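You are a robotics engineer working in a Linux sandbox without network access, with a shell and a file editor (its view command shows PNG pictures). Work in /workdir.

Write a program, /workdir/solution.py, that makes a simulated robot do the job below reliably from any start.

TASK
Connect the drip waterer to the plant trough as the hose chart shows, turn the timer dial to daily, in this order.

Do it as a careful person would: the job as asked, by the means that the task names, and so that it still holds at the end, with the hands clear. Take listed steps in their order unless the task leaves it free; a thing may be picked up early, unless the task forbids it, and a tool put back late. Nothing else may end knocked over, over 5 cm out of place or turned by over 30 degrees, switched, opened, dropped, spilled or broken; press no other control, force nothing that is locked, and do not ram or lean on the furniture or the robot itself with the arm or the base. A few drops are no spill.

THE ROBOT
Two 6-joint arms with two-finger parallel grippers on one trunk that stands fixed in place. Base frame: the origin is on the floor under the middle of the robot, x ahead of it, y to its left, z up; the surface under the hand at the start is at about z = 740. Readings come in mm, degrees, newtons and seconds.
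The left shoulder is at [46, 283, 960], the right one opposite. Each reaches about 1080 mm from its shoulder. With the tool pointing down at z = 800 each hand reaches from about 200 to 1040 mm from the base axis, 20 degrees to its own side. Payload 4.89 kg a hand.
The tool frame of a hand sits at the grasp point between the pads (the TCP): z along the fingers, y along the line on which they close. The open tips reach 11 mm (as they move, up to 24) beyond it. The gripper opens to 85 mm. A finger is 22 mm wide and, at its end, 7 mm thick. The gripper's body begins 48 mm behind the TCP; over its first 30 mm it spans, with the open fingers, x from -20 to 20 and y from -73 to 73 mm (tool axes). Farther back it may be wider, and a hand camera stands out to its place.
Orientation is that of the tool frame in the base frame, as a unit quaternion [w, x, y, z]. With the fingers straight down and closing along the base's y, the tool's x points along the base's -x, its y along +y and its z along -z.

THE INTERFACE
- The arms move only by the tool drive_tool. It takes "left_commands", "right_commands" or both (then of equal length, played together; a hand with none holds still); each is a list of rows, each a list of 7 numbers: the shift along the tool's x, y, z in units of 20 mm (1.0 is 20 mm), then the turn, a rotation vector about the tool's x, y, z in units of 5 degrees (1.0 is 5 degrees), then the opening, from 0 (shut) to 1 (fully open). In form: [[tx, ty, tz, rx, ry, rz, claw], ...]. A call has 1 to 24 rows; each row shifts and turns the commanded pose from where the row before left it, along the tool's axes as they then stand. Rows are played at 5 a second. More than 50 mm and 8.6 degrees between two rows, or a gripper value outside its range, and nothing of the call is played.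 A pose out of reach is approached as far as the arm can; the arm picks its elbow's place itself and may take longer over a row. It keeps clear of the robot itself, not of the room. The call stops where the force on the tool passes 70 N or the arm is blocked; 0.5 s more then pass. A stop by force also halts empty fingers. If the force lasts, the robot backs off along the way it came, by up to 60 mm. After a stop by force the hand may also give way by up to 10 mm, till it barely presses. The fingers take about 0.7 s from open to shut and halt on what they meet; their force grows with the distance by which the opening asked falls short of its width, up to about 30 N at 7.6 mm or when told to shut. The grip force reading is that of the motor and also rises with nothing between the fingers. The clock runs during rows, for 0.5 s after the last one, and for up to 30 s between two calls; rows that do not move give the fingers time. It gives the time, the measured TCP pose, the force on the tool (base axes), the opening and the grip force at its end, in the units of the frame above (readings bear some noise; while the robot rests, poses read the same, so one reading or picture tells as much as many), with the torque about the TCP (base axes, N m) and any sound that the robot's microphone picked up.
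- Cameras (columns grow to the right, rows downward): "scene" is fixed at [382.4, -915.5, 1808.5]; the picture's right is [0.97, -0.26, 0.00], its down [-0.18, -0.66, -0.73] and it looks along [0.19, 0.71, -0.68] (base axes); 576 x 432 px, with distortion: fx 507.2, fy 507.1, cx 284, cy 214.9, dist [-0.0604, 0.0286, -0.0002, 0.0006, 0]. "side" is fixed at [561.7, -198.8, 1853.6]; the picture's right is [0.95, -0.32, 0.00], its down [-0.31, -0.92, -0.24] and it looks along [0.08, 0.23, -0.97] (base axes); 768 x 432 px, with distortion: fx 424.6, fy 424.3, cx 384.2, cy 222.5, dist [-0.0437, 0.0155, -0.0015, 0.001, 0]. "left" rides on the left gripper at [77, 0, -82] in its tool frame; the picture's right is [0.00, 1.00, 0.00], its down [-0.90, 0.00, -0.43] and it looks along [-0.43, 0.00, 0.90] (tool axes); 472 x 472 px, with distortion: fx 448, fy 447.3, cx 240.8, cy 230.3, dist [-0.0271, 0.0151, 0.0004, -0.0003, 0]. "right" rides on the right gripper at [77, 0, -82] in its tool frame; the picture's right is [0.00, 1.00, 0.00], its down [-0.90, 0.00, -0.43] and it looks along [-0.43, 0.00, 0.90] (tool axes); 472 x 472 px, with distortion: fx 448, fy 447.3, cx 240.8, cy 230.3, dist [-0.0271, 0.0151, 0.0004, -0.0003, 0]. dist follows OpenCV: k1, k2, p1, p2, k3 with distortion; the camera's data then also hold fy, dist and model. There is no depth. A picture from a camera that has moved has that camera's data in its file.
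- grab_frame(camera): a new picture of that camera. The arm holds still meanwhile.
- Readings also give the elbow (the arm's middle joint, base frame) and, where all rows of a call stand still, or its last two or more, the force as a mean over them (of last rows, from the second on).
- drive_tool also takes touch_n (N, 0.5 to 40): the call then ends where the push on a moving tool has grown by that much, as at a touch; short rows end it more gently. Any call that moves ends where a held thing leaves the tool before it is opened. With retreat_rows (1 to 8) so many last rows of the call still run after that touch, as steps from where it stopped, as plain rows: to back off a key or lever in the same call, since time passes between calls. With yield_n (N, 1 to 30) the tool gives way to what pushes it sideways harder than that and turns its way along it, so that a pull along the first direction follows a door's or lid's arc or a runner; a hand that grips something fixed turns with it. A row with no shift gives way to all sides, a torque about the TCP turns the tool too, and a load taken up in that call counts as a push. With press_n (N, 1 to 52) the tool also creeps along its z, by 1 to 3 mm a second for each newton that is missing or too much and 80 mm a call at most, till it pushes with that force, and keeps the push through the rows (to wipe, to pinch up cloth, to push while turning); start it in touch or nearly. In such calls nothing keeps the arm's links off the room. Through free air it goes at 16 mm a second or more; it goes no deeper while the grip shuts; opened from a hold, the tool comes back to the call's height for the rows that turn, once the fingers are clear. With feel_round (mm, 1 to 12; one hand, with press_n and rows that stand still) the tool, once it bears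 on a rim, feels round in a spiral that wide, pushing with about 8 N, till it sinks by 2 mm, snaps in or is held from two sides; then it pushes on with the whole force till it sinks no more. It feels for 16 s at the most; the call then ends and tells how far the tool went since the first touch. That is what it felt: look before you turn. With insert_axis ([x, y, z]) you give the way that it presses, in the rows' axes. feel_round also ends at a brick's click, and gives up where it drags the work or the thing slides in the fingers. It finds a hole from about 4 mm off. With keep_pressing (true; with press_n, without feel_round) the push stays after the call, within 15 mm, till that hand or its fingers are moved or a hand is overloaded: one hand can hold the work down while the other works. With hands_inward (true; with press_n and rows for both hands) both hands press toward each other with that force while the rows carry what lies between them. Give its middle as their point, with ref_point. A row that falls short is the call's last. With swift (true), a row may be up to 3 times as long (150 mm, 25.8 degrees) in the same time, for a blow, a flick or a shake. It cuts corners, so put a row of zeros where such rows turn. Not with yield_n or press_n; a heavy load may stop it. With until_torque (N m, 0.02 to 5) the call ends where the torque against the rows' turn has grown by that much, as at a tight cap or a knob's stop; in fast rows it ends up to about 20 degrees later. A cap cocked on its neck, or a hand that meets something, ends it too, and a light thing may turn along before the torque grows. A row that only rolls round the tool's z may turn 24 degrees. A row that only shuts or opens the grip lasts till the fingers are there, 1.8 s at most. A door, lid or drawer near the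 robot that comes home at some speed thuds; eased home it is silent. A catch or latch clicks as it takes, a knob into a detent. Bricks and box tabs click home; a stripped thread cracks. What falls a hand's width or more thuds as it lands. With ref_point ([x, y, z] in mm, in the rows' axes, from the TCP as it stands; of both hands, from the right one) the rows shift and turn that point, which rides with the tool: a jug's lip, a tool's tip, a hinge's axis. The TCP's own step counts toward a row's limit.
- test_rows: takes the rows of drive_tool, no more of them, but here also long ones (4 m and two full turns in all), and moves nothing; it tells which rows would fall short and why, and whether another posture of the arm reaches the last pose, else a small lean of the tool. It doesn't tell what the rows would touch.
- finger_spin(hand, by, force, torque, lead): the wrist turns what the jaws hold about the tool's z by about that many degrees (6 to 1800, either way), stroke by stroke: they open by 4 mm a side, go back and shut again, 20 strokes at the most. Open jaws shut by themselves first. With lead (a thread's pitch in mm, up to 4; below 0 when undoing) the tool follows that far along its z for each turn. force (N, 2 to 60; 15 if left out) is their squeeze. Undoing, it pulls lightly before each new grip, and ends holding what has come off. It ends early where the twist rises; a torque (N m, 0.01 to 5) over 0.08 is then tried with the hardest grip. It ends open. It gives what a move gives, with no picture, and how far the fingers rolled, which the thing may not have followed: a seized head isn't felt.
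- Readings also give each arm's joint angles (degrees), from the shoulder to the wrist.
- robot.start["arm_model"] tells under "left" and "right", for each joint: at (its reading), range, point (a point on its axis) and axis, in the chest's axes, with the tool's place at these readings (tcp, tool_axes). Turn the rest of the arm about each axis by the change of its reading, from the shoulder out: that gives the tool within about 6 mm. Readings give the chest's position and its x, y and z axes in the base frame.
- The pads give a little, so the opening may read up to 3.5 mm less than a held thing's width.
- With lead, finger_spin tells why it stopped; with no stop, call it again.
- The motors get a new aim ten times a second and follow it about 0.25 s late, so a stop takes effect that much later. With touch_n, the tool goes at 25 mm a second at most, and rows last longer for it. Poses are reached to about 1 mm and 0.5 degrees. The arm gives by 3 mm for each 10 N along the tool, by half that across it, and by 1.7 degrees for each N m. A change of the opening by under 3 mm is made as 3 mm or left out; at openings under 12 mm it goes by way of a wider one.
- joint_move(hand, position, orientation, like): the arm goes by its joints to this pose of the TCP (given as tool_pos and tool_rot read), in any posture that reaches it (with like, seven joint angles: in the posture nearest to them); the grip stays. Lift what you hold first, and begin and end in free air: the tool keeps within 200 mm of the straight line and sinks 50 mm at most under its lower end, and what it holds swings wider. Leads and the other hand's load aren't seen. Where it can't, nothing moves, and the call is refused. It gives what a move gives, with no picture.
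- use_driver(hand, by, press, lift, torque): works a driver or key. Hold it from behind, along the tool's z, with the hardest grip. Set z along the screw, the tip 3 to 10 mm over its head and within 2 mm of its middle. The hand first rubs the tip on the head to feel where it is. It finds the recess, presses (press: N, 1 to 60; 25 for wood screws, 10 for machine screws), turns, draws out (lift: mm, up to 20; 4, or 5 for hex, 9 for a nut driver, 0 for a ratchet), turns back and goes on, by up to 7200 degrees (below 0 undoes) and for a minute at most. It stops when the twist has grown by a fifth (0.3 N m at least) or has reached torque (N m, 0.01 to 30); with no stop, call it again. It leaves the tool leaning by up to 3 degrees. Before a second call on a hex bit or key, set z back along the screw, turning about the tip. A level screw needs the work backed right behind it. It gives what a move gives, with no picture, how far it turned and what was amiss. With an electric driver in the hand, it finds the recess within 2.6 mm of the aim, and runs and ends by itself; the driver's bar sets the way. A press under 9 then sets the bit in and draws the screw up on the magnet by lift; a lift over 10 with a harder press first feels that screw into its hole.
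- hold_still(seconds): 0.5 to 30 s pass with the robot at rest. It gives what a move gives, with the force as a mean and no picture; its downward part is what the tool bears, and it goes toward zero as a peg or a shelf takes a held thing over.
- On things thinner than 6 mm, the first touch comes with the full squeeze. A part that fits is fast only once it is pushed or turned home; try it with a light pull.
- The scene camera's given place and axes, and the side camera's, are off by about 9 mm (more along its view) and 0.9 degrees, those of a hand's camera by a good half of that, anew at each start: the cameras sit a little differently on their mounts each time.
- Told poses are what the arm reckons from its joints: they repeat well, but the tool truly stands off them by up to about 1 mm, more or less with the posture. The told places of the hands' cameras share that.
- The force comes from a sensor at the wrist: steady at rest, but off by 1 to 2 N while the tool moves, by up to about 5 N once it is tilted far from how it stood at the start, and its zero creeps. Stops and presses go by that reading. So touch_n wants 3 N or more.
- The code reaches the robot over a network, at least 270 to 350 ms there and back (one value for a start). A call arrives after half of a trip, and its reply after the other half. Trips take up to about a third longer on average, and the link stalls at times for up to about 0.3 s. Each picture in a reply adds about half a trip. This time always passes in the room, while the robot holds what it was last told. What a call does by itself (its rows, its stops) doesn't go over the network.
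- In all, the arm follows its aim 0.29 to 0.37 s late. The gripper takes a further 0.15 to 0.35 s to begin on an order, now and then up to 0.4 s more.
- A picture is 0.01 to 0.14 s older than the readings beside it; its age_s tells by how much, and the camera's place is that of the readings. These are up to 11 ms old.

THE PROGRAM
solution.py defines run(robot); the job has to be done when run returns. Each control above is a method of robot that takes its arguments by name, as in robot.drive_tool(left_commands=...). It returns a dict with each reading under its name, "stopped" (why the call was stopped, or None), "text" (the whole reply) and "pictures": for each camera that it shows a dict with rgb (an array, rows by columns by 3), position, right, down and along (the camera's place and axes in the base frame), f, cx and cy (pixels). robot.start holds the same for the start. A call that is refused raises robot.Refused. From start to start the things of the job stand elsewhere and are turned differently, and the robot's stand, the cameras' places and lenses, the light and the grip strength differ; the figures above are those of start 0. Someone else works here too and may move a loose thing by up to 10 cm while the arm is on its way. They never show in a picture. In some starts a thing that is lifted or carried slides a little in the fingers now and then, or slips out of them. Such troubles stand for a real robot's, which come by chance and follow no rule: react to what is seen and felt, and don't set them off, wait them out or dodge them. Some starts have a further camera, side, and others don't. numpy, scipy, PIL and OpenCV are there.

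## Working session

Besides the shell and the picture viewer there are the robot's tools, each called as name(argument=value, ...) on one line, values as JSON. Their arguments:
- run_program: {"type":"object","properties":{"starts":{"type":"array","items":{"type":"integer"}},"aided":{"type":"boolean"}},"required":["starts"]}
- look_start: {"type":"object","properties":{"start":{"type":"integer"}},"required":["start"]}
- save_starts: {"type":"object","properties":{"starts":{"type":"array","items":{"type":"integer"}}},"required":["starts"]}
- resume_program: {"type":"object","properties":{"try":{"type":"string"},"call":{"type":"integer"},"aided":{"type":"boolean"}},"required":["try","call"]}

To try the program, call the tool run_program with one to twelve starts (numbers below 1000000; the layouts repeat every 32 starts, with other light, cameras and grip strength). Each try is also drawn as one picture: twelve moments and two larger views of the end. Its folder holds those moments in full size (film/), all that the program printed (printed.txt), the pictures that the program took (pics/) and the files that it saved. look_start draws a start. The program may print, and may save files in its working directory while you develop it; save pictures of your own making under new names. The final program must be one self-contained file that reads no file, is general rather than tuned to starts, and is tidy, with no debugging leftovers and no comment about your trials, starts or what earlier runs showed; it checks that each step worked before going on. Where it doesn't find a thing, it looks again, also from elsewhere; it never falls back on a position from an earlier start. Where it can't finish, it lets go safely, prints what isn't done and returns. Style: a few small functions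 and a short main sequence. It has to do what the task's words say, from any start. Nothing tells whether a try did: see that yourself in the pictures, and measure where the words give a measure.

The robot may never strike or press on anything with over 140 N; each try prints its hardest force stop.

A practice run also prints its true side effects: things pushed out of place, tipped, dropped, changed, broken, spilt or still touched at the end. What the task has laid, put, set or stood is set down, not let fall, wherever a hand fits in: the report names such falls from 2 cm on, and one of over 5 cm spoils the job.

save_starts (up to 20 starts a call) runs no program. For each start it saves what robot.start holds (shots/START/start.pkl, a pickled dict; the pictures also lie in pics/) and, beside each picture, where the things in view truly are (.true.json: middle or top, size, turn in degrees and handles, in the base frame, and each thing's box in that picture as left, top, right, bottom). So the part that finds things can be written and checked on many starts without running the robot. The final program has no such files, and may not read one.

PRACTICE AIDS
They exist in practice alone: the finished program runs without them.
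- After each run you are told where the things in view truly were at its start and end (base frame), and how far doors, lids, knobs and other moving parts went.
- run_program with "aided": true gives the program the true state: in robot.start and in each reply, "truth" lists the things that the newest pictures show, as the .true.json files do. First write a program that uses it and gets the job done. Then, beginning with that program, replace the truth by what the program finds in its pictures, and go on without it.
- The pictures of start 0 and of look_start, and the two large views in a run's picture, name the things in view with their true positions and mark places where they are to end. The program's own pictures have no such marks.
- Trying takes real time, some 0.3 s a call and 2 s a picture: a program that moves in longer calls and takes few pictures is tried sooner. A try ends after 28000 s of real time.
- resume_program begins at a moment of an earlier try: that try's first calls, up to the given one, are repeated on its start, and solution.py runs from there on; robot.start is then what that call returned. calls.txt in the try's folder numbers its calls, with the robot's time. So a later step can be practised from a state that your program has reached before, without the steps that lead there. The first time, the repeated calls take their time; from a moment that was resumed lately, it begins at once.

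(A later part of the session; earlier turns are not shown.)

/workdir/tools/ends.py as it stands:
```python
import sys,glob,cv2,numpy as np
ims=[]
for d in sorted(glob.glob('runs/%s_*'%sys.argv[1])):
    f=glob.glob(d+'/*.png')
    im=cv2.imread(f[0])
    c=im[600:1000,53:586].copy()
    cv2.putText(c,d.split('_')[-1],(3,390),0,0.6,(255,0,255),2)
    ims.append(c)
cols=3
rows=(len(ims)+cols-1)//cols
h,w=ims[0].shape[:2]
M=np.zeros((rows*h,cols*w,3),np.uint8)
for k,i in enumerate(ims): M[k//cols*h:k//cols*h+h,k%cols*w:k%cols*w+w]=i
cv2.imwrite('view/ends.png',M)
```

View /workdir/view/ends.png

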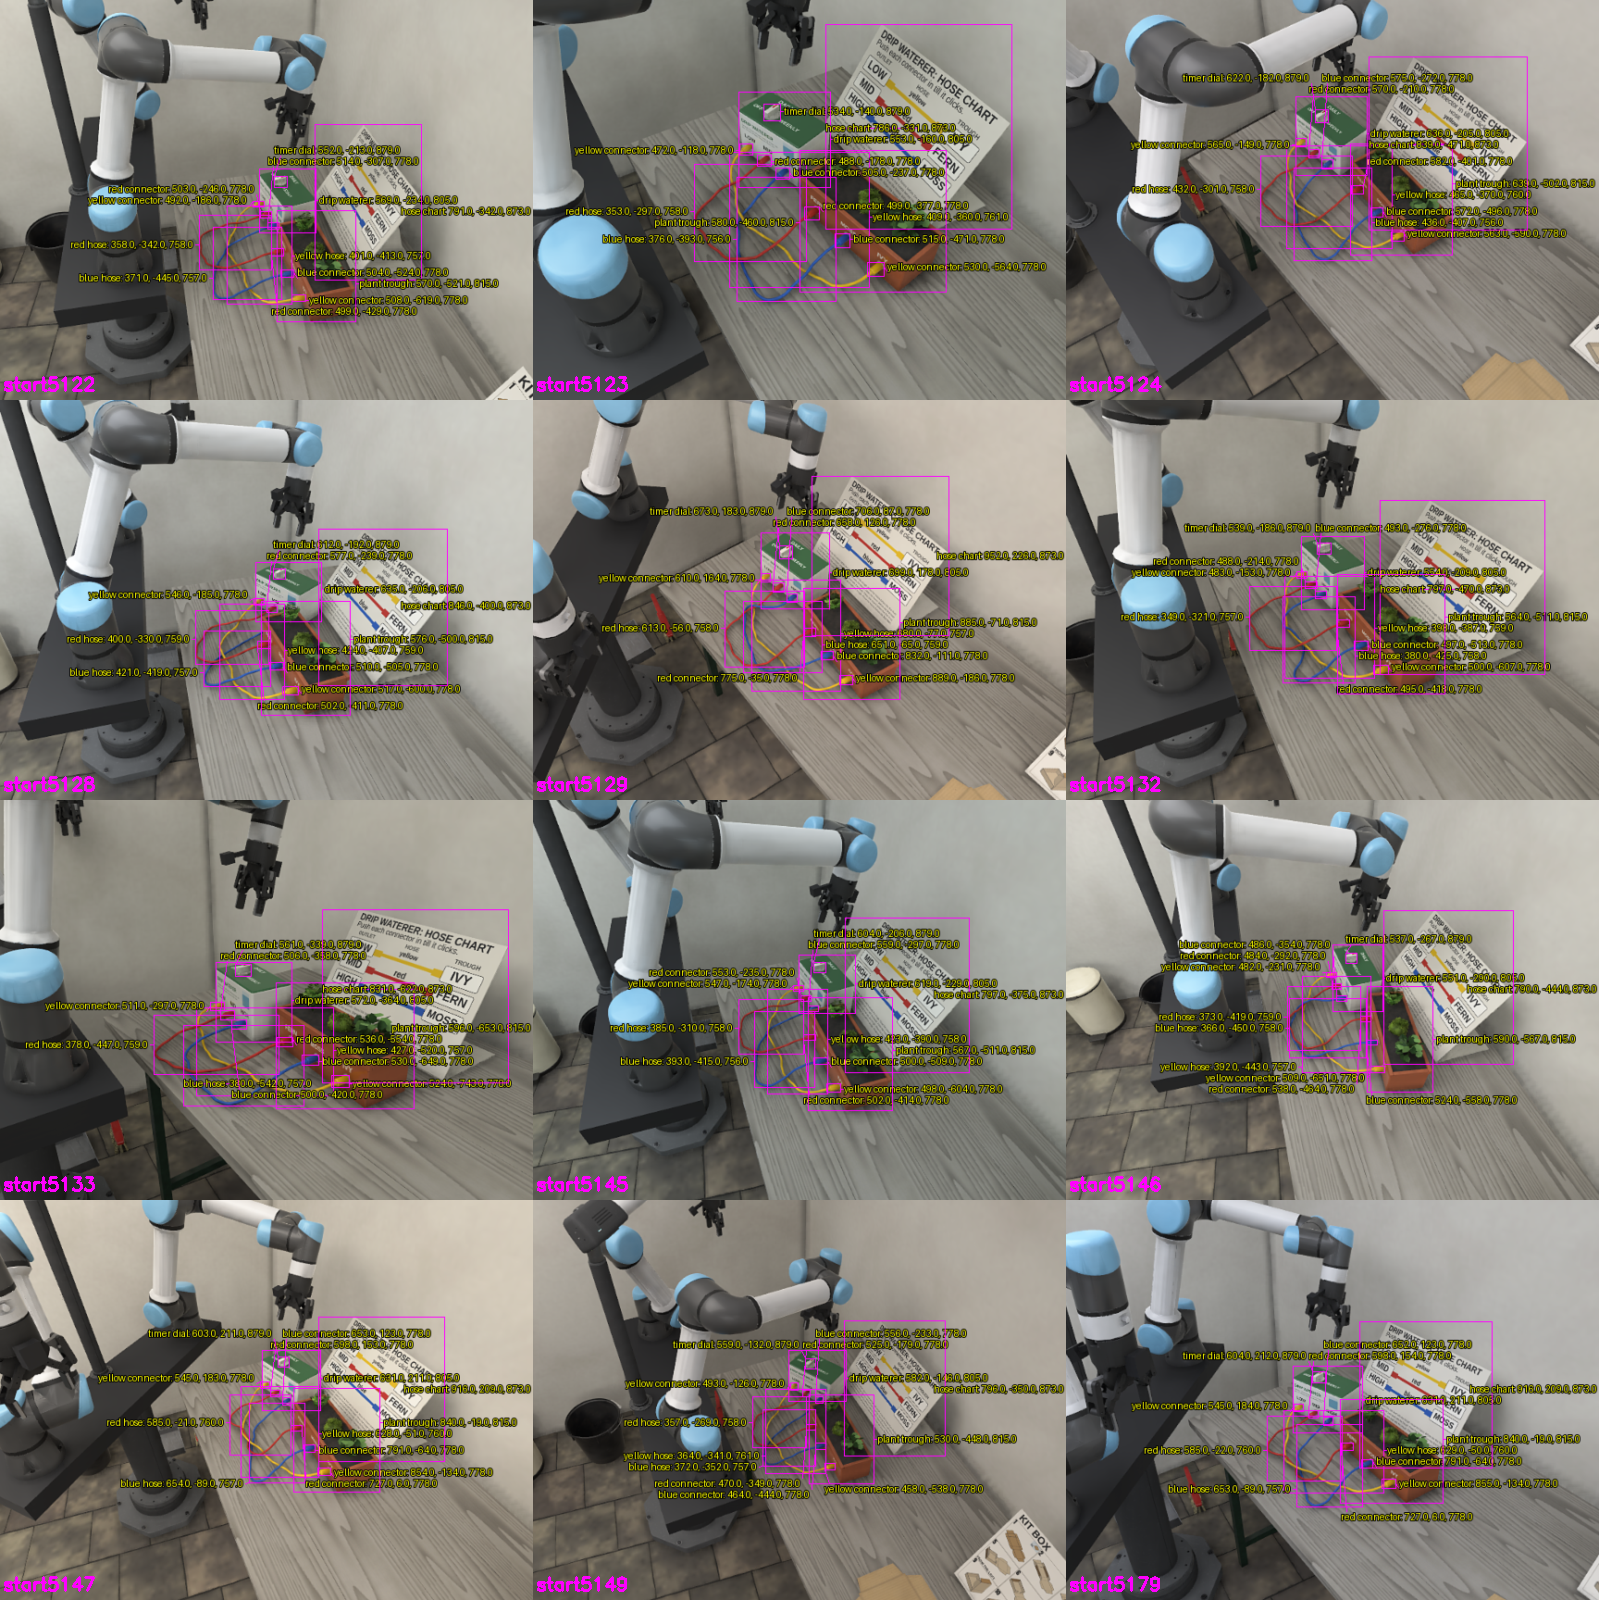

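run_program(starts=[5120,5121,5125,5126,5127,5130,5131,5134,5135,5136,5137])

```text
start 5120: the program ran to its end; ended at 723 s after 325 calls; force stops 0; side effects: none; picture: runs/049_start5120/film.png
truly, at the start (base frame, mm): yellow hose middle [582.0, 15.0, 744.0]; yellow connector middle [582.0, 304.0, 747.0], turned -6.0 degrees; yellow connector middle [581.0, -273.0, 747.0], turned -7.0 degrees; red hose middle [502.0, -22.0, 744.0]; red connector middle [513.0, 266.0, 747.0], turned -7.0 degrees; red connector middle [492.0, -310.0, 747.0], turned -9.0 degrees; blue hose middle [636.0, -65.0, 744.0]; blue connector middle [604.0, 221.0, 747.0], turned 0.0 degrees; blue connector middle [669.0, -352.0, 747.0], turned -3.0 degrees; timer dial middle [709.0, 201.0, 879.0], turned to 0.0 degrees (shut 0.0, open 180.0); plant trough middle [713.0, -109.0, 815.0], turned -85.0 degrees
truly, at the end (base frame, mm): yellow hose middle [560.0, 13.0, 757.0]; yellow connector middle [655.0, 237.0, 778.0], turned -133.0 degrees; yellow connector middle [653.0, -207.0, 778.0], turned 77.0 degrees; red hose middle [506.0, 83.0, 757.0]; red connector middle [656.0, 176.0, 778.0], turned -121.0 degrees; red connector middle [640.0, -18.0, 778.0], turned 71.0 degrees; blue hose middle [543.0, 57.0, 761.0]; blue connector middle [658.0, 114.0, 778.0], turned -90.0 degrees; blue connector middle [647.0, -113.0, 778.0], turned -85.0 degrees; timer dial middle [709.0, 201.0, 879.0], turned to 89.9 degrees (shut 0.0, open 180.0); drip waterer middle [723.0, 177.0, 805.0], turned -89.0 degrees; plant trough middle [713.0, -108.0, 815.0], turned -86.0 degrees; hose chart middle [972.0, -34.0, 873.0], turned -84.0 degrees
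truly, parts that move: timer dial turns from 0 (shut) to 180 (open) degrees: 0 at the start, 0 to 89.9 on the way, 89.9 at the end; kit box lid flap turns from 90 (shut) to 0 (open) degrees: 0 at the start, 0 to 0 on the way, 0 at the end; kit box left lid wing turns from 90 (shut) to 0 (open) degrees: 0 at the start, 0 to 0 on the way, 0 at the end; kit box lid turns from 90 (shut) to 0 (open) degrees: 0 at the start, 0 to 0 on the way, 0 at the end; kit box right lid wing turns from 90 (shut) to 0 (open) degrees: 0 at the start, 0 to 0 on the way, 0 at the end
Trying again: there is no clear way for the hose.
Done: the three hoses are connected and the timer is at daily.

start 5121: the program ran to its end; ended at 502 s after 222 calls; force stops 0; side effects: none; picture: runs/049_start5121/film.png
truly, at the start (base frame, mm): yellow hose middle [572.0, 119.0, 744.0]; yellow connector middle [404.0, 354.0, 747.0], turned 26.0 degrees; yellow connector middle [726.0, -126.0, 747.0], turned 11.0 degrees; red hose middle [547.0, 19.0, 744.0]; red connector middle [335.0, 214.0, 747.0], turned 40.0 degrees; red connector middle [759.0, -178.0, 747.0], turned 32.0 degrees; blue hose middle [610.0, 63.0, 753.0]; blue connector middle [368.0, 220.0, 747.0], turned -127.0 degrees; blue connector middle [845.0, -102.0, 747.0], turned 52.0 degrees; timer dial middle [571.0, 307.0, 879.0], turned to 0.0 degrees (shut 0.0, open 180.0); drip waterer middle [598.0, 307.0, 805.0], turned -27.0 degrees
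truly, at the end (base frame, mm): yellow hose middle [604.0, 47.0, 759.0]; yellow connector middle [513.0, 277.0, 778.0], turned -112.0 degrees; yellow connector middle [829.0, -22.0, 778.0], turned 101.0 degrees; red hose middle [570.0, 76.0, 765.0]; red connector middle [568.0, 249.0, 778.0], turned -39.0 degrees; red connector middle [687.0, 103.0, 778.0], turned 141.0 degrees; blue hose middle [633.0, 7.0, 758.0]; blue connector middle [624.0, 221.0, 778.0], turned 155.0 degrees; blue connector middle [758.0, 41.0, 778.0], turned 149.0 degrees; timer dial middle [571.0, 308.0, 879.0], turned to 89.4 degrees (shut 0.0, open 180.0); drip waterer middle [599.0, 309.0, 805.0], turned -27.0 degrees; hose chart middle [843.0, 408.0, 873.0], turned -48.0 degrees; plant trough middle [802.0, 91.0, 815.0], turned -41.0 degrees
truly, parts that move: timer dial turns from 0 (shut) to 180 (open) degrees: 0 at the start, 0 to 89.4 on the way, 89.4 at the end; kit box lid flap turns from 90 (shut) to 0 (open) degrees: 0 at the start, 0 to 0 on the way, 0 at the end; kit box left lid wing turns from 90 (shut) to 0 (open) degrees: 0 at the start, 0 to 0 on the way, 0 at the end; kit box lid turns from 90 (shut) to 0 (open) degrees: 0 at the start, 0 to 0 on the way, 0 at the end; kit box right lid wing turns from 90 (shut) to 0 (open) degrees: 0 at the start, 0 to 0 on the way, 0 at the end
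Done: the three hoses are connected and the timer is at daily.

start 5125: the program ran to its end; ended at 499 s after 222 calls; force stops 0; side effects: none; picture: runs/049_start5125/film.png
truly, at the start (base frame, mm): yellow hose middle [717.0, 44.0, 744.0]; yellow connector middle [472.0, 197.0, 747.0], turned 52.0 degrees; yellow connector middle [962.0, -108.0, 747.0], turned 51.0 degrees; red hose middle [583.0, 2.0, 744.0]; red connector middle [372.0, 199.0, 747.0], turned 42.0 degrees; red connector middle [794.0, -195.0, 747.0], turned 40.0 degrees; blue hose middle [680.0, 146.0, 744.0]; blue connector middle [461.0, 334.0, 747.0], turned 43.0 degrees; blue connector middle [899.0, -41.0, 747.0], turned 40.0 degrees; timer dial middle [620.0, 339.0, 879.0], turned to 0.0 degrees (shut 0.0, open 180.0)
truly, at the end (base frame, mm): yellow hose middle [661.0, 106.0, 761.0]; yellow connector middle [557.0, 325.0, 778.0], turned -109.0 degrees; yellow connector middle [893.0, 43.0, 778.0], turned 98.0 degrees; red hose middle [576.0, 118.0, 757.0]; red connector middle [602.0, 284.0, 778.0], turned -104.0 degrees; red connector middle [745.0, 160.0, 778.0], turned 98.0 degrees; blue hose middle [684.0, 52.0, 758.0]; blue connector middle [648.0, 242.0, 778.0], turned -72.0 degrees; blue connector middle [820.0, 101.0, 778.0], turned -39.0 degrees; timer dial middle [621.0, 339.0, 879.0], turned to 90.3 degrees (shut 0.0, open 180.0); drip waterer middle [647.0, 333.0, 805.0], turned -42.0 degrees; hose chart middle [944.0, 354.0, 873.0], turned -42.0 degrees; plant trough middle [861.0, 154.0, 815.0], turned -38.0 degrees
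truly, parts that move: timer dial turns from 0 (shut) to 180 (open) degrees: 0 at the start, 0 to 90.3 on the way, 90.3 at the end; kit box lid flap turns from 90 (shut) to 0 (open) degrees: 0 at the start, 0 to 0 on the way, 0 at the end; kit box left lid wing turns from 90 (shut) to 0 (open) degrees: 0 at the start, 0 to 0 on the way, 0 at the end; kit box lid turns from 90 (shut) to 0 (open) degrees: 0 at the start, 0 to 0 on the way, 0 at the end; kit box right lid wing turns from 90 (shut) to 0 (open) degrees: 0 at the start, 0 to 0 on the way, 0 at the end
Done: the three hoses are connected and the timer is at daily.

start 5126: the program ran to its end; ended at 456 s after 201 calls; force stops 0; side effects: none; picture: runs/049_start5126/film.png
truly, at the start (base frame, mm): yellow hose middle [718.0, -139.0, 744.0]; yellow connector middle [511.0, 62.0, 747.0], turned 39.0 degrees; yellow connector middle [925.0, -340.0, 747.0], turned 39.0 degrees; red hose middle [592.0, -111.0, 744.0]; red connector middle [408.0, 111.0, 747.0], turned 35.0 degrees; red connector middle [777.0, -332.0, 747.0], turned 33.0 degrees; blue hose middle [689.0, -32.0, 744.0]; blue connector middle [484.0, 171.0, 747.0], turned 39.0 degrees; blue connector middle [894.0, -235.0, 747.0], turned 36.0 degrees; timer dial middle [656.0, 182.0, 879.0], turned to 0.0 degrees (shut 0.0, open 180.0); drip waterer middle [683.0, 185.0, 805.0], turned -23.0 degrees
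truly, at the end (base frame, mm): yellow hose middle [686.0, -71.0, 756.0]; yellow connector middle [600.0, 149.0, 778.0], turned -113.0 degrees; yellow connector middle [916.0, -123.0, 778.0], turned -19.0 degrees; red hose middle [636.0, -31.0, 761.0]; red connector middle [657.0, 125.0, 778.0], turned -155.0 degrees; red connector middle [805.0, 31.0, 778.0], turned -44.0 degrees; blue hose middle [698.0, -85.0, 758.0]; blue connector middle [714.0, 100.0, 778.0], turned 174.0 degrees; blue connector middle [860.0, -46.0, 778.0], turned 10.0 degrees; timer dial middle [657.0, 183.0, 879.0], turned to 90.3 degrees (shut 0.0, open 180.0); drip waterer middle [684.0, 186.0, 805.0], turned -23.0 degrees; hose chart middle [1004.0, 192.0, 873.0], turned -44.0 degrees; plant trough middle [914.0, -7.0, 815.0], turned -54.0 degrees
truly, parts that move: timer dial turns from 0 (shut) to 180 (open) degrees: 0 at the start, 0 to 90.3 on the way, 90.3 at the end; kit box lid flap turns from 90 (shut) to 0 (open) degrees: 0 at the start, 0 to 0 on the way, 0 at the end; kit box left lid wing turns from 90 (shut) to 0 (open) degrees: 0 at the start, 0 to 0 on the way, 0 at the end; kit box lid turns from 90 (shut) to 0 (open) degrees: 0 at the start, 0 to 0 on the way, 0 at the end; kit box right lid wing turns from 90 (shut) to 0 (open) degrees: 0 at the start, 0 to 0 on the way, 0 at the end
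Done: the three hoses are connected and the timer is at daily.

start 5127: the program ran to its end; ended at 491 s after 234 calls; force stops 0; side effects: none; picture: runs/049_start5127/film.png
truly, at the start (base frame, mm): yellow hose middle [573.0, 103.0, 744.0]; yellow connector middle [360.0, 295.0, 747.0], turned 31.0 degrees; yellow connector middle [782.0, -92.0, 747.0], turned 35.0 degrees; red hose middle [627.0, 7.0, 745.0]; red connector middle [490.0, 258.0, 748.0], turned 101.0 degrees; red connector middle [798.0, -226.0, 747.0], turned 23.0 degrees; blue hose middle [769.0, 77.0, 744.0]; blue connector middle [588.0, 301.0, 747.0], turned 33.0 degrees; blue connector middle [951.0, -147.0, 747.0], turned 30.0 degrees; timer dial middle [683.0, 337.0, 879.0], turned to 0.0 degrees (shut 0.0, open 180.0); drip waterer middle [709.0, 327.0, 805.0], turned -50.0 degrees
truly, at the end (base frame, mm): yellow hose middle [713.0, 116.0, 763.0]; yellow connector middle [619.0, 331.0, 778.0], turned -163.0 degrees; yellow connector middle [945.0, 37.0, 778.0], turned 110.0 degrees; red hose middle [635.0, 133.0, 759.0]; red connector middle [659.0, 285.0, 778.0], turned -163.0 degrees; red connector middle [820.0, 179.0, 778.0], turned 77.0 degrees; blue hose middle [709.0, 60.0, 756.0]; blue connector middle [699.0, 237.0, 778.0], turned -134.0 degrees; blue connector middle [882.0, 107.0, 778.0], turned -175.0 degrees; timer dial middle [684.0, 337.0, 879.0], turned to 89.9 degrees (shut 0.0, open 180.0); drip waterer middle [709.0, 327.0, 805.0], turned -50.0 degrees; hose chart middle [987.0, 351.0, 873.0], turned -45.0 degrees; plant trough middle [932.0, 152.0, 815.0], turned -49.0 degrees
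truly, parts that move: timer dial turns from 0 (shut) to 180 (open) degrees: 0 at the start, 0 to 89.9 on the way, 89.9 at the end; kit box lid flap turns from 90 (shut) to 0 (open) degrees: 0 at the start, 0 to 0 on the way, 0 at the end; kit box right lid wing turns from 90 (shut) to 0 (open) degrees: 0 at the start, 0 to 0 on the way, 0 at the end; kit box lid turns from 90 (shut) to 0 (open) degrees: 0 at the start, 0 to 0 on the way, 0 at the end; kit box left lid wing turns from 90 (shut) to 0 (open) degrees: 0 at the start, 0 to 0 on the way, 0 at the end
Done: the three hoses are connected and the timer is at daily.

start 5130: the program ran to its end; ended at 459 s after 212 calls; force stops 0; side effects: none; picture: runs/049_start5130/film.png
truly, at the start (base frame, mm): yellow hose middle [616.0, -56.0, 744.0]; yellow connector middle [669.0, 227.0, 747.0], turned -17.0 degrees; yellow connector middle [563.0, -340.0, 747.0], turned -17.0 degrees; red hose middle [526.0, 36.0, 745.0]; red connector middle [537.0, 324.0, 747.0], turned -162.0 degrees; red connector middle [497.0, -251.0, 747.0], turned -45.0 degrees; blue hose middle [512.0, 113.0, 747.0]; blue connector middle [447.0, 393.0, 748.0], turned -167.0 degrees; blue connector middle [552.0, -172.0, 748.0], turned 72.0 degrees; timer dial middle [739.0, 249.0, 879.0], turned to 0.0 degrees (shut 0.0, open 180.0)
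truly, at the end (base frame, mm): yellow hose middle [562.0, 72.0, 760.0]; yellow connector middle [686.0, 286.0, 778.0], turned 92.0 degrees; yellow connector middle [630.0, -157.0, 778.0], turned 83.0 degrees; red hose middle [539.0, 89.0, 759.0]; red connector middle [686.0, 224.0, 778.0], turned -134.0 degrees; red connector middle [647.0, 31.0, 778.0], turned 85.0 degrees; blue hose middle [539.0, 103.0, 762.0]; blue connector middle [686.0, 163.0, 778.0], turned 91.0 degrees; blue connector middle [639.0, -63.0, 778.0], turned -57.0 degrees; timer dial middle [740.0, 248.0, 879.0], turned to 90.3 degrees (shut 0.0, open 180.0); drip waterer middle [753.0, 224.0, 805.0], turned -90.0 degrees; hose chart middle [938.0, 47.0, 873.0], turned -91.0 degrees; plant trough middle [705.0, -69.0, 815.0], turned -95.0 degrees
truly, parts that move: timer dial turns from 0 (shut) to 180 (open) degrees: 0 at the start, 0 to 90.3 on the way, 90.3 at the end; kit box lid flap turns from 90 (shut) to 0 (open) degrees: 0 at the start, 0 to 0 on the way, 0 at the end; kit box left lid wing turns from 90 (shut) to 0 (open) degrees: 0 at the start, 0 to 0 on the way, 0 at the end; kit box lid turns from 90 (shut) to 0 (open) degrees: 0 at the start, 0 to 0 on the way, 0 at the end
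Done: the three hoses are connected and the timer is at daily.

start 5131: the program ran to its end; ended at 517 s after 236 calls; force stops 0; side effects: none; picture: runs/049_start5131/film.png
truly, at the start (base frame, mm): yellow hose middle [582.0, -22.0, 744.0]; yellow connector middle [380.0, 183.0, 747.0], turned 38.0 degrees; yellow connector middle [785.0, -228.0, 747.0], turned 38.0 degrees; red hose middle [515.0, -50.0, 744.0]; red connector middle [315.0, 157.0, 747.0], turned 39.0 degrees; red connector middle [715.0, -258.0, 747.0], turned 37.0 degrees; blue hose middle [700.0, -12.0, 744.0]; blue connector middle [514.0, 209.0, 747.0], turned 34.0 degrees; blue connector middle [886.0, -232.0, 747.0], turned 31.0 degrees; timer dial middle [648.0, 233.0, 879.0], turned to 0.0 degrees (shut 0.0, open 180.0)
truly, at the end (base frame, mm): yellow hose middle [630.0, -3.0, 762.0]; yellow connector middle [584.0, 226.0, 778.0], turned -93.0 degrees; yellow connector middle [853.0, -110.0, 778.0], turned 76.0 degrees; red hose middle [626.0, 9.0, 760.0]; red connector middle [625.0, 180.0, 778.0], turned -69.0 degrees; red connector middle [763.0, 56.0, 778.0], turned 22.0 degrees; blue hose middle [650.0, -56.0, 758.0]; blue connector middle [667.0, 134.0, 778.0], turned -155.0 degrees; blue connector middle [808.0, -27.0, 778.0], turned 6.0 degrees; timer dial middle [649.0, 234.0, 879.0], turned to 89.8 degrees (shut 0.0, open 180.0); drip waterer middle [675.0, 225.0, 805.0], turned -48.0 degrees; hose chart middle [925.0, 260.0, 873.0], turned -46.0 degrees; plant trough middle [867.0, 5.0, 815.0], turned -61.0 degrees
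truly, parts that move: timer dial turns from 0 (shut) to 180 (open) degrees: 0 at the start, 0 to 89.8 on the way, 89.8 at the end; kit box lid flap turns from 90 (shut) to 0 (open) degrees: 0 at the start, 0 to 0 on the way, 0 at the end; kit box lid turns from 90 (shut) to 0 (open) degrees: 0 at the start, 0 to 0 on the way, 0 at the end; kit box left lid wing turns from 90 (shut) to 0 (open) degrees: 0 at the start, 0 to 0 on the way, 0 at the end; kit box right lid wing turns from 90 (shut) to 0 (open) degrees: 0 at the start, 0 to 0 on the way, 0 at the end
Done: the three hoses are connected and the timer is at daily.

start 5134: the program ran to its end; ended at 461 s after 209 calls; force stops 0; side effects: none; picture: runs/049_start5134/film.png
truly, at the start (base frame, mm): yellow hose middle [751.0, -120.0, 745.0]; yellow connector middle [520.0, 48.0, 747.0], turned -134.0 degrees; yellow connector middle [1002.0, -259.0, 747.0], turned 55.0 degrees; red hose middle [612.0, -120.0, 744.0]; red connector middle [434.0, 107.0, 747.0], turned 34.0 degrees; red connector middle [791.0, -346.0, 747.0], turned 31.0 degrees; blue hose middle [648.0, 3.0, 744.0]; blue connector middle [442.0, 204.0, 747.0], turned 36.0 degrees; blue connector middle [833.0, -217.0, 747.0], turned 11.0 degrees; timer dial middle [611.0, 194.0, 879.0], turned to 0.0 degrees (shut 0.0, open 180.0); drip waterer middle [637.0, 186.0, 805.0], turned -45.0 degrees
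truly, at the end (base frame, mm): yellow hose middle [639.0, -47.0, 758.0]; yellow connector middle [547.0, 182.0, 778.0], turned 151.0 degrees; yellow connector middle [855.0, -151.0, 778.0], turned 39.0 degrees; red hose middle [584.0, -57.0, 760.0]; red connector middle [591.0, 139.0, 778.0], turned -151.0 degrees; red connector middle [729.0, -10.0, 778.0], turned 27.0 degrees; blue hose middle [609.0, -79.0, 758.0]; blue connector middle [634.0, 96.0, 778.0], turned -146.0 degrees; blue connector middle [792.0, -81.0, 778.0], turned 156.0 degrees; timer dial middle [611.0, 194.0, 879.0], turned to 89.5 degrees (shut 0.0, open 180.0); drip waterer middle [638.0, 186.0, 805.0], turned -45.0 degrees; hose chart middle [889.0, 247.0, 873.0], turned -40.0 degrees; plant trough middle [842.0, -36.0, 815.0], turned -48.0 degrees
truly, parts that move: timer dial turns from 0 (shut) to 180 (open) degrees: 0 at the start, 0 to 89.5 on the way, 89.5 at the end; kit box lid flap turns from 90 (shut) to 0 (open) degrees: 0 at the start, 0 to 0 on the way, 0 at the end; kit box left lid wing turns from 90 (shut) to 0 (open) degrees: 0 at the start, 0 to 0 on the way, 0 at the end; kit box lid turns from 90 (shut) to 0 (open) degrees: 0 at the start, 0 to 0 on the way, 0 at the end; kit box right lid wing turns from 90 (shut) to 0 (open) degrees: 0 at the start, 0 to 0 on the way, 0 at the end
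Done: the three hoses are connected and the timer is at daily.

start 5135: the program ran to its end; ended at 590 s after 266 calls; force stops 0; side effects: none; picture: runs/049_start5135/film.png
truly, at the start (base frame, mm): yellow hose middle [683.0, 16.0, 744.0]; yellow connector middle [491.0, 230.0, 747.0], turned 38.0 degrees; yellow connector middle [850.0, -216.0, 747.0], turned 18.0 degrees; red hose middle [779.0, -100.0, 745.0]; red connector middle [517.0, 5.0, 747.0], turned 65.0 degrees; red connector middle [988.0, -286.0, 747.0], turned -130.0 degrees; blue hose middle [707.0, -63.0, 744.0]; blue connector middle [533.0, 166.0, 747.0], turned 21.0 degrees; blue connector middle [889.0, -288.0, 747.0], turned 27.0 degrees; timer dial middle [674.0, 195.0, 879.0], turned to 0.0 degrees (shut 0.0, open 180.0)
truly, at the end (base frame, mm): yellow hose middle [683.0, -49.0, 759.0]; yellow connector middle [612.0, 175.0, 778.0], turned 175.0 degrees; yellow connector middle [916.0, -126.0, 778.0], turned 95.0 degrees; red hose middle [671.0, -27.0, 762.0]; red connector middle [662.0, 139.0, 778.0], turned -56.0 degrees; red connector middle [825.0, 40.0, 778.0], turned 119.0 degrees; blue hose middle [691.0, -60.0, 759.0]; blue connector middle [711.0, 101.0, 778.0], turned -107.0 degrees; blue connector middle [871.0, -43.0, 778.0], turned -14.0 degrees; timer dial middle [674.0, 196.0, 879.0], turned to 90.5 degrees (shut 0.0, open 180.0); drip waterer middle [701.0, 192.0, 805.0], turned -37.0 degrees; hose chart middle [1020.0, 220.0, 873.0], turned -41.0 degrees; plant trough middle [929.0, -11.0, 815.0], turned -61.0 degrees
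truly, parts that move: timer dial turns from 0 (shut) to 180 (open) degrees: 0 at the start, 0 to 90.5 on the way, 90.5 at the end; kit box lid flap turns from 90 (shut) to 0 (open) degrees: 0 at the start, 0 to 0 on the way, 0 at the end; kit box left lid wing turns from 90 (shut) to 0 (open) degrees: 0 at the start, 0 to 0 on the way, 0 at the end; kit box lid turns from 90 (shut) to 0 (open) degrees: 0 at the start, 0 to 0 on the way, 0 at the end; kit box right lid wing turns from 90 (shut) to 0 (open) degrees: 0 at the start, 0 to 0 on the way, 0 at the end
Done: the three hoses are connected and the timer is at daily.

start 5136: the program ran to its end; ended at 440 s after 201 calls; force stops 0; side effects: none; picture: runs/049_start5136/film.png
truly, at the start (base frame, mm): yellow hose middle [472.0, 35.0, 744.0]; yellow connector middle [437.0, 321.0, 747.0], turned 1.0 degrees; yellow connector middle [507.0, -251.0, 747.0], turned 0.0 degrees; red hose middle [389.0, 26.0, 744.0]; red connector middle [392.0, 315.0, 747.0], turned -5.0 degrees; red connector middle [385.0, -262.0, 747.0], turned -8.0 degrees; blue hose middle [568.0, -33.0, 744.0]; blue connector middle [548.0, 254.0, 747.0], turned -2.0 degrees; blue connector middle [590.0, -321.0, 747.0], turned -5.0 degrees; timer dial middle [715.0, 163.0, 879.0], turned to 0.0 degrees (shut 0.0, open 180.0); drip waterer middle [735.0, 145.0, 805.0], turned -71.0 degrees; plant trough middle [729.0, -147.0, 815.0], turned -95.0 degrees
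truly, at the end (base frame, mm): yellow hose middle [542.0, -30.0, 759.0]; yellow connector middle [653.0, 182.0, 778.0], turned -160.0 degrees; yellow connector middle [655.0, -236.0, 778.0], turned 60.0 degrees; red hose middle [555.0, -16.0, 759.0]; red connector middle [673.0, 123.0, 778.0], turned 141.0 degrees; red connector middle [672.0, -47.0, 778.0], turned 83.0 degrees; blue hose middle [535.0, -43.0, 759.0]; blue connector middle [693.0, 65.0, 778.0], turned 110.0 degrees; blue connector middle [663.0, -142.0, 778.0], turned 84.0 degrees; timer dial middle [716.0, 163.0, 879.0], turned to 89.8 degrees (shut 0.0, open 180.0); drip waterer middle [736.0, 145.0, 805.0], turned -71.0 degrees; hose chart middle [938.0, -55.0, 873.0], turned -92.0 degrees; plant trough middle [729.0, -147.0, 815.0], turned -95.0 degrees
truly, parts that move: timer dial turns from 0 (shut) to 180 (open) degrees: 0 at the start, 0 to 89.8 on the way, 89.8 at the end; kit box lid flap turns from 90 (shut) to 0 (open) degrees: 0 at the start, 0 to 0 on the way, 0 at the end; kit box left lid wing turns from 90 (shut) to 0 (open) degrees: 0 at the start, 0 to 0 on the way, 0 at the end; kit box lid turns from 90 (shut) to 0 (open) degrees: 0 at the start, 0 to 0 on the way, 0 at the end; kit box right lid wing turns from 90 (shut) to 0 (open) degrees: 0 at the start, 0 to 0 on the way, 0 at the end
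Done: the three hoses are connected and the timer is at daily.

start 5137: the program ran to its end; ended at 523 s after 237 calls; force stops 0; side effects: none; picture: runs/049_start5137/film.png
truly, at the start (base frame, mm): yellow hose middle [801.0, 2.0, 744.0]; yellow connector middle [595.0, 204.0, 747.0], turned 39.0 degrees; yellow connector middle [1007.0, -200.0, 747.0], turned 39.0 degrees; red hose middle [551.0, -32.0, 744.0]; red connector middle [345.0, 169.0, 747.0], turned 41.0 degrees; red connector middle [757.0, -234.0, 747.0], turned 39.0 degrees; blue hose middle [696.0, 18.0, 744.0]; blue connector middle [509.0, 238.0, 747.0], turned 34.0 degrees; blue connector middle [884.0, -201.0, 747.0], turned 31.0 degrees; timer dial middle [664.0, 243.0, 879.0], turned to 0.0 degrees (shut 0.0, open 180.0)
truly, at the end (base frame, mm): yellow hose middle [697.0, 7.0, 761.0]; yellow connector middle [600.0, 227.0, 778.0], turned 157.0 degrees; yellow connector middle [928.0, -75.0, 778.0], turned 120.0 degrees; red hose middle [627.0, 26.0, 759.0]; red connector middle [646.0, 187.0, 778.0], turned -91.0 degrees; red connector middle [808.0, 73.0, 778.0], turned -36.0 degrees; blue hose middle [700.0, -41.0, 756.0]; blue connector middle [693.0, 146.0, 778.0], turned -56.0 degrees; blue connector middle [868.0, -1.0, 778.0], turned 119.0 degrees; timer dial middle [664.0, 243.0, 879.0], turned to 89.7 degrees (shut 0.0, open 180.0); drip waterer middle [690.0, 237.0, 805.0], turned -41.0 degrees; hose chart middle [902.0, 342.0, 873.0], turned -46.0 degrees; plant trough middle [919.0, 41.0, 815.0], turned -51.0 degrees
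truly, parts that move: timer dial turns from 0 (shut) to 180 (open) degrees: 0 at the start, 0 to 89.8 on the way, 89.7 at the end; kit box lid flap turns from 90 (shut) to 0 (open) degrees: 0 at the start, 0 to 0 on the way, 0 at the end; kit box left lid wing turns from 90 (shut) to 0 (open) degrees: 0 at the start, 0 to 0 on the way, 0 at the end; kit box lid turns from 90 (shut) to 0 (open) degrees: 0 at the start, 0 to 0 on the way, 0 at the end; kit box right lid wing turns from 90 (shut) to 0 (open) degrees: 0 at the start, 0 to 0 on the way, 0 at the end
Done: the three hoses are connected and the timer is at daily.
```

```bash
cd /workdir; python tools/ends.py 049; tail -n 3 runs/049_*/printed.txt
```

```text
==> runs/049_start5120/printed.txt <==
Trying again: there is no clear way for the hose.
Done: the three hoses are connected and the timer is at daily.

==> runs/049_start5121/printed.txt <==
Done: the three hoses are connected and the timer is at daily.

==> runs/049_start5125/printed.txt <==
Done: the three hoses are connected and the timer is at daily.

==> runs/049_start5126/printed.txt <==
Done: the three hoses are connected and the timer is at daily.

==> runs/049_start5127/printed.txt <==
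Done: the three hoses are connected and the timer is at daily.

==> runs/049_start5130/printed.txt <==
Done: the three hoses are connected and the timer is at daily.

==> runs/049_start5131/printed.txt <==
Done: the three hoses are connected and the timer is at daily.

==> runs/049_start5134/printed.txt <==
Done: the three hoses are connected and the timer is at daily.

==> runs/049_start5135/printed.txt <==
Done: the three hoses are connected and the timer is at daily.

==> runs/049_start5136/printed.txt <==
Done: the three hoses are connected and the timer is at daily.

==> runs/049_start5137/printed.txt <==
Done: the three hoses are connected and the timer is at daily.
```

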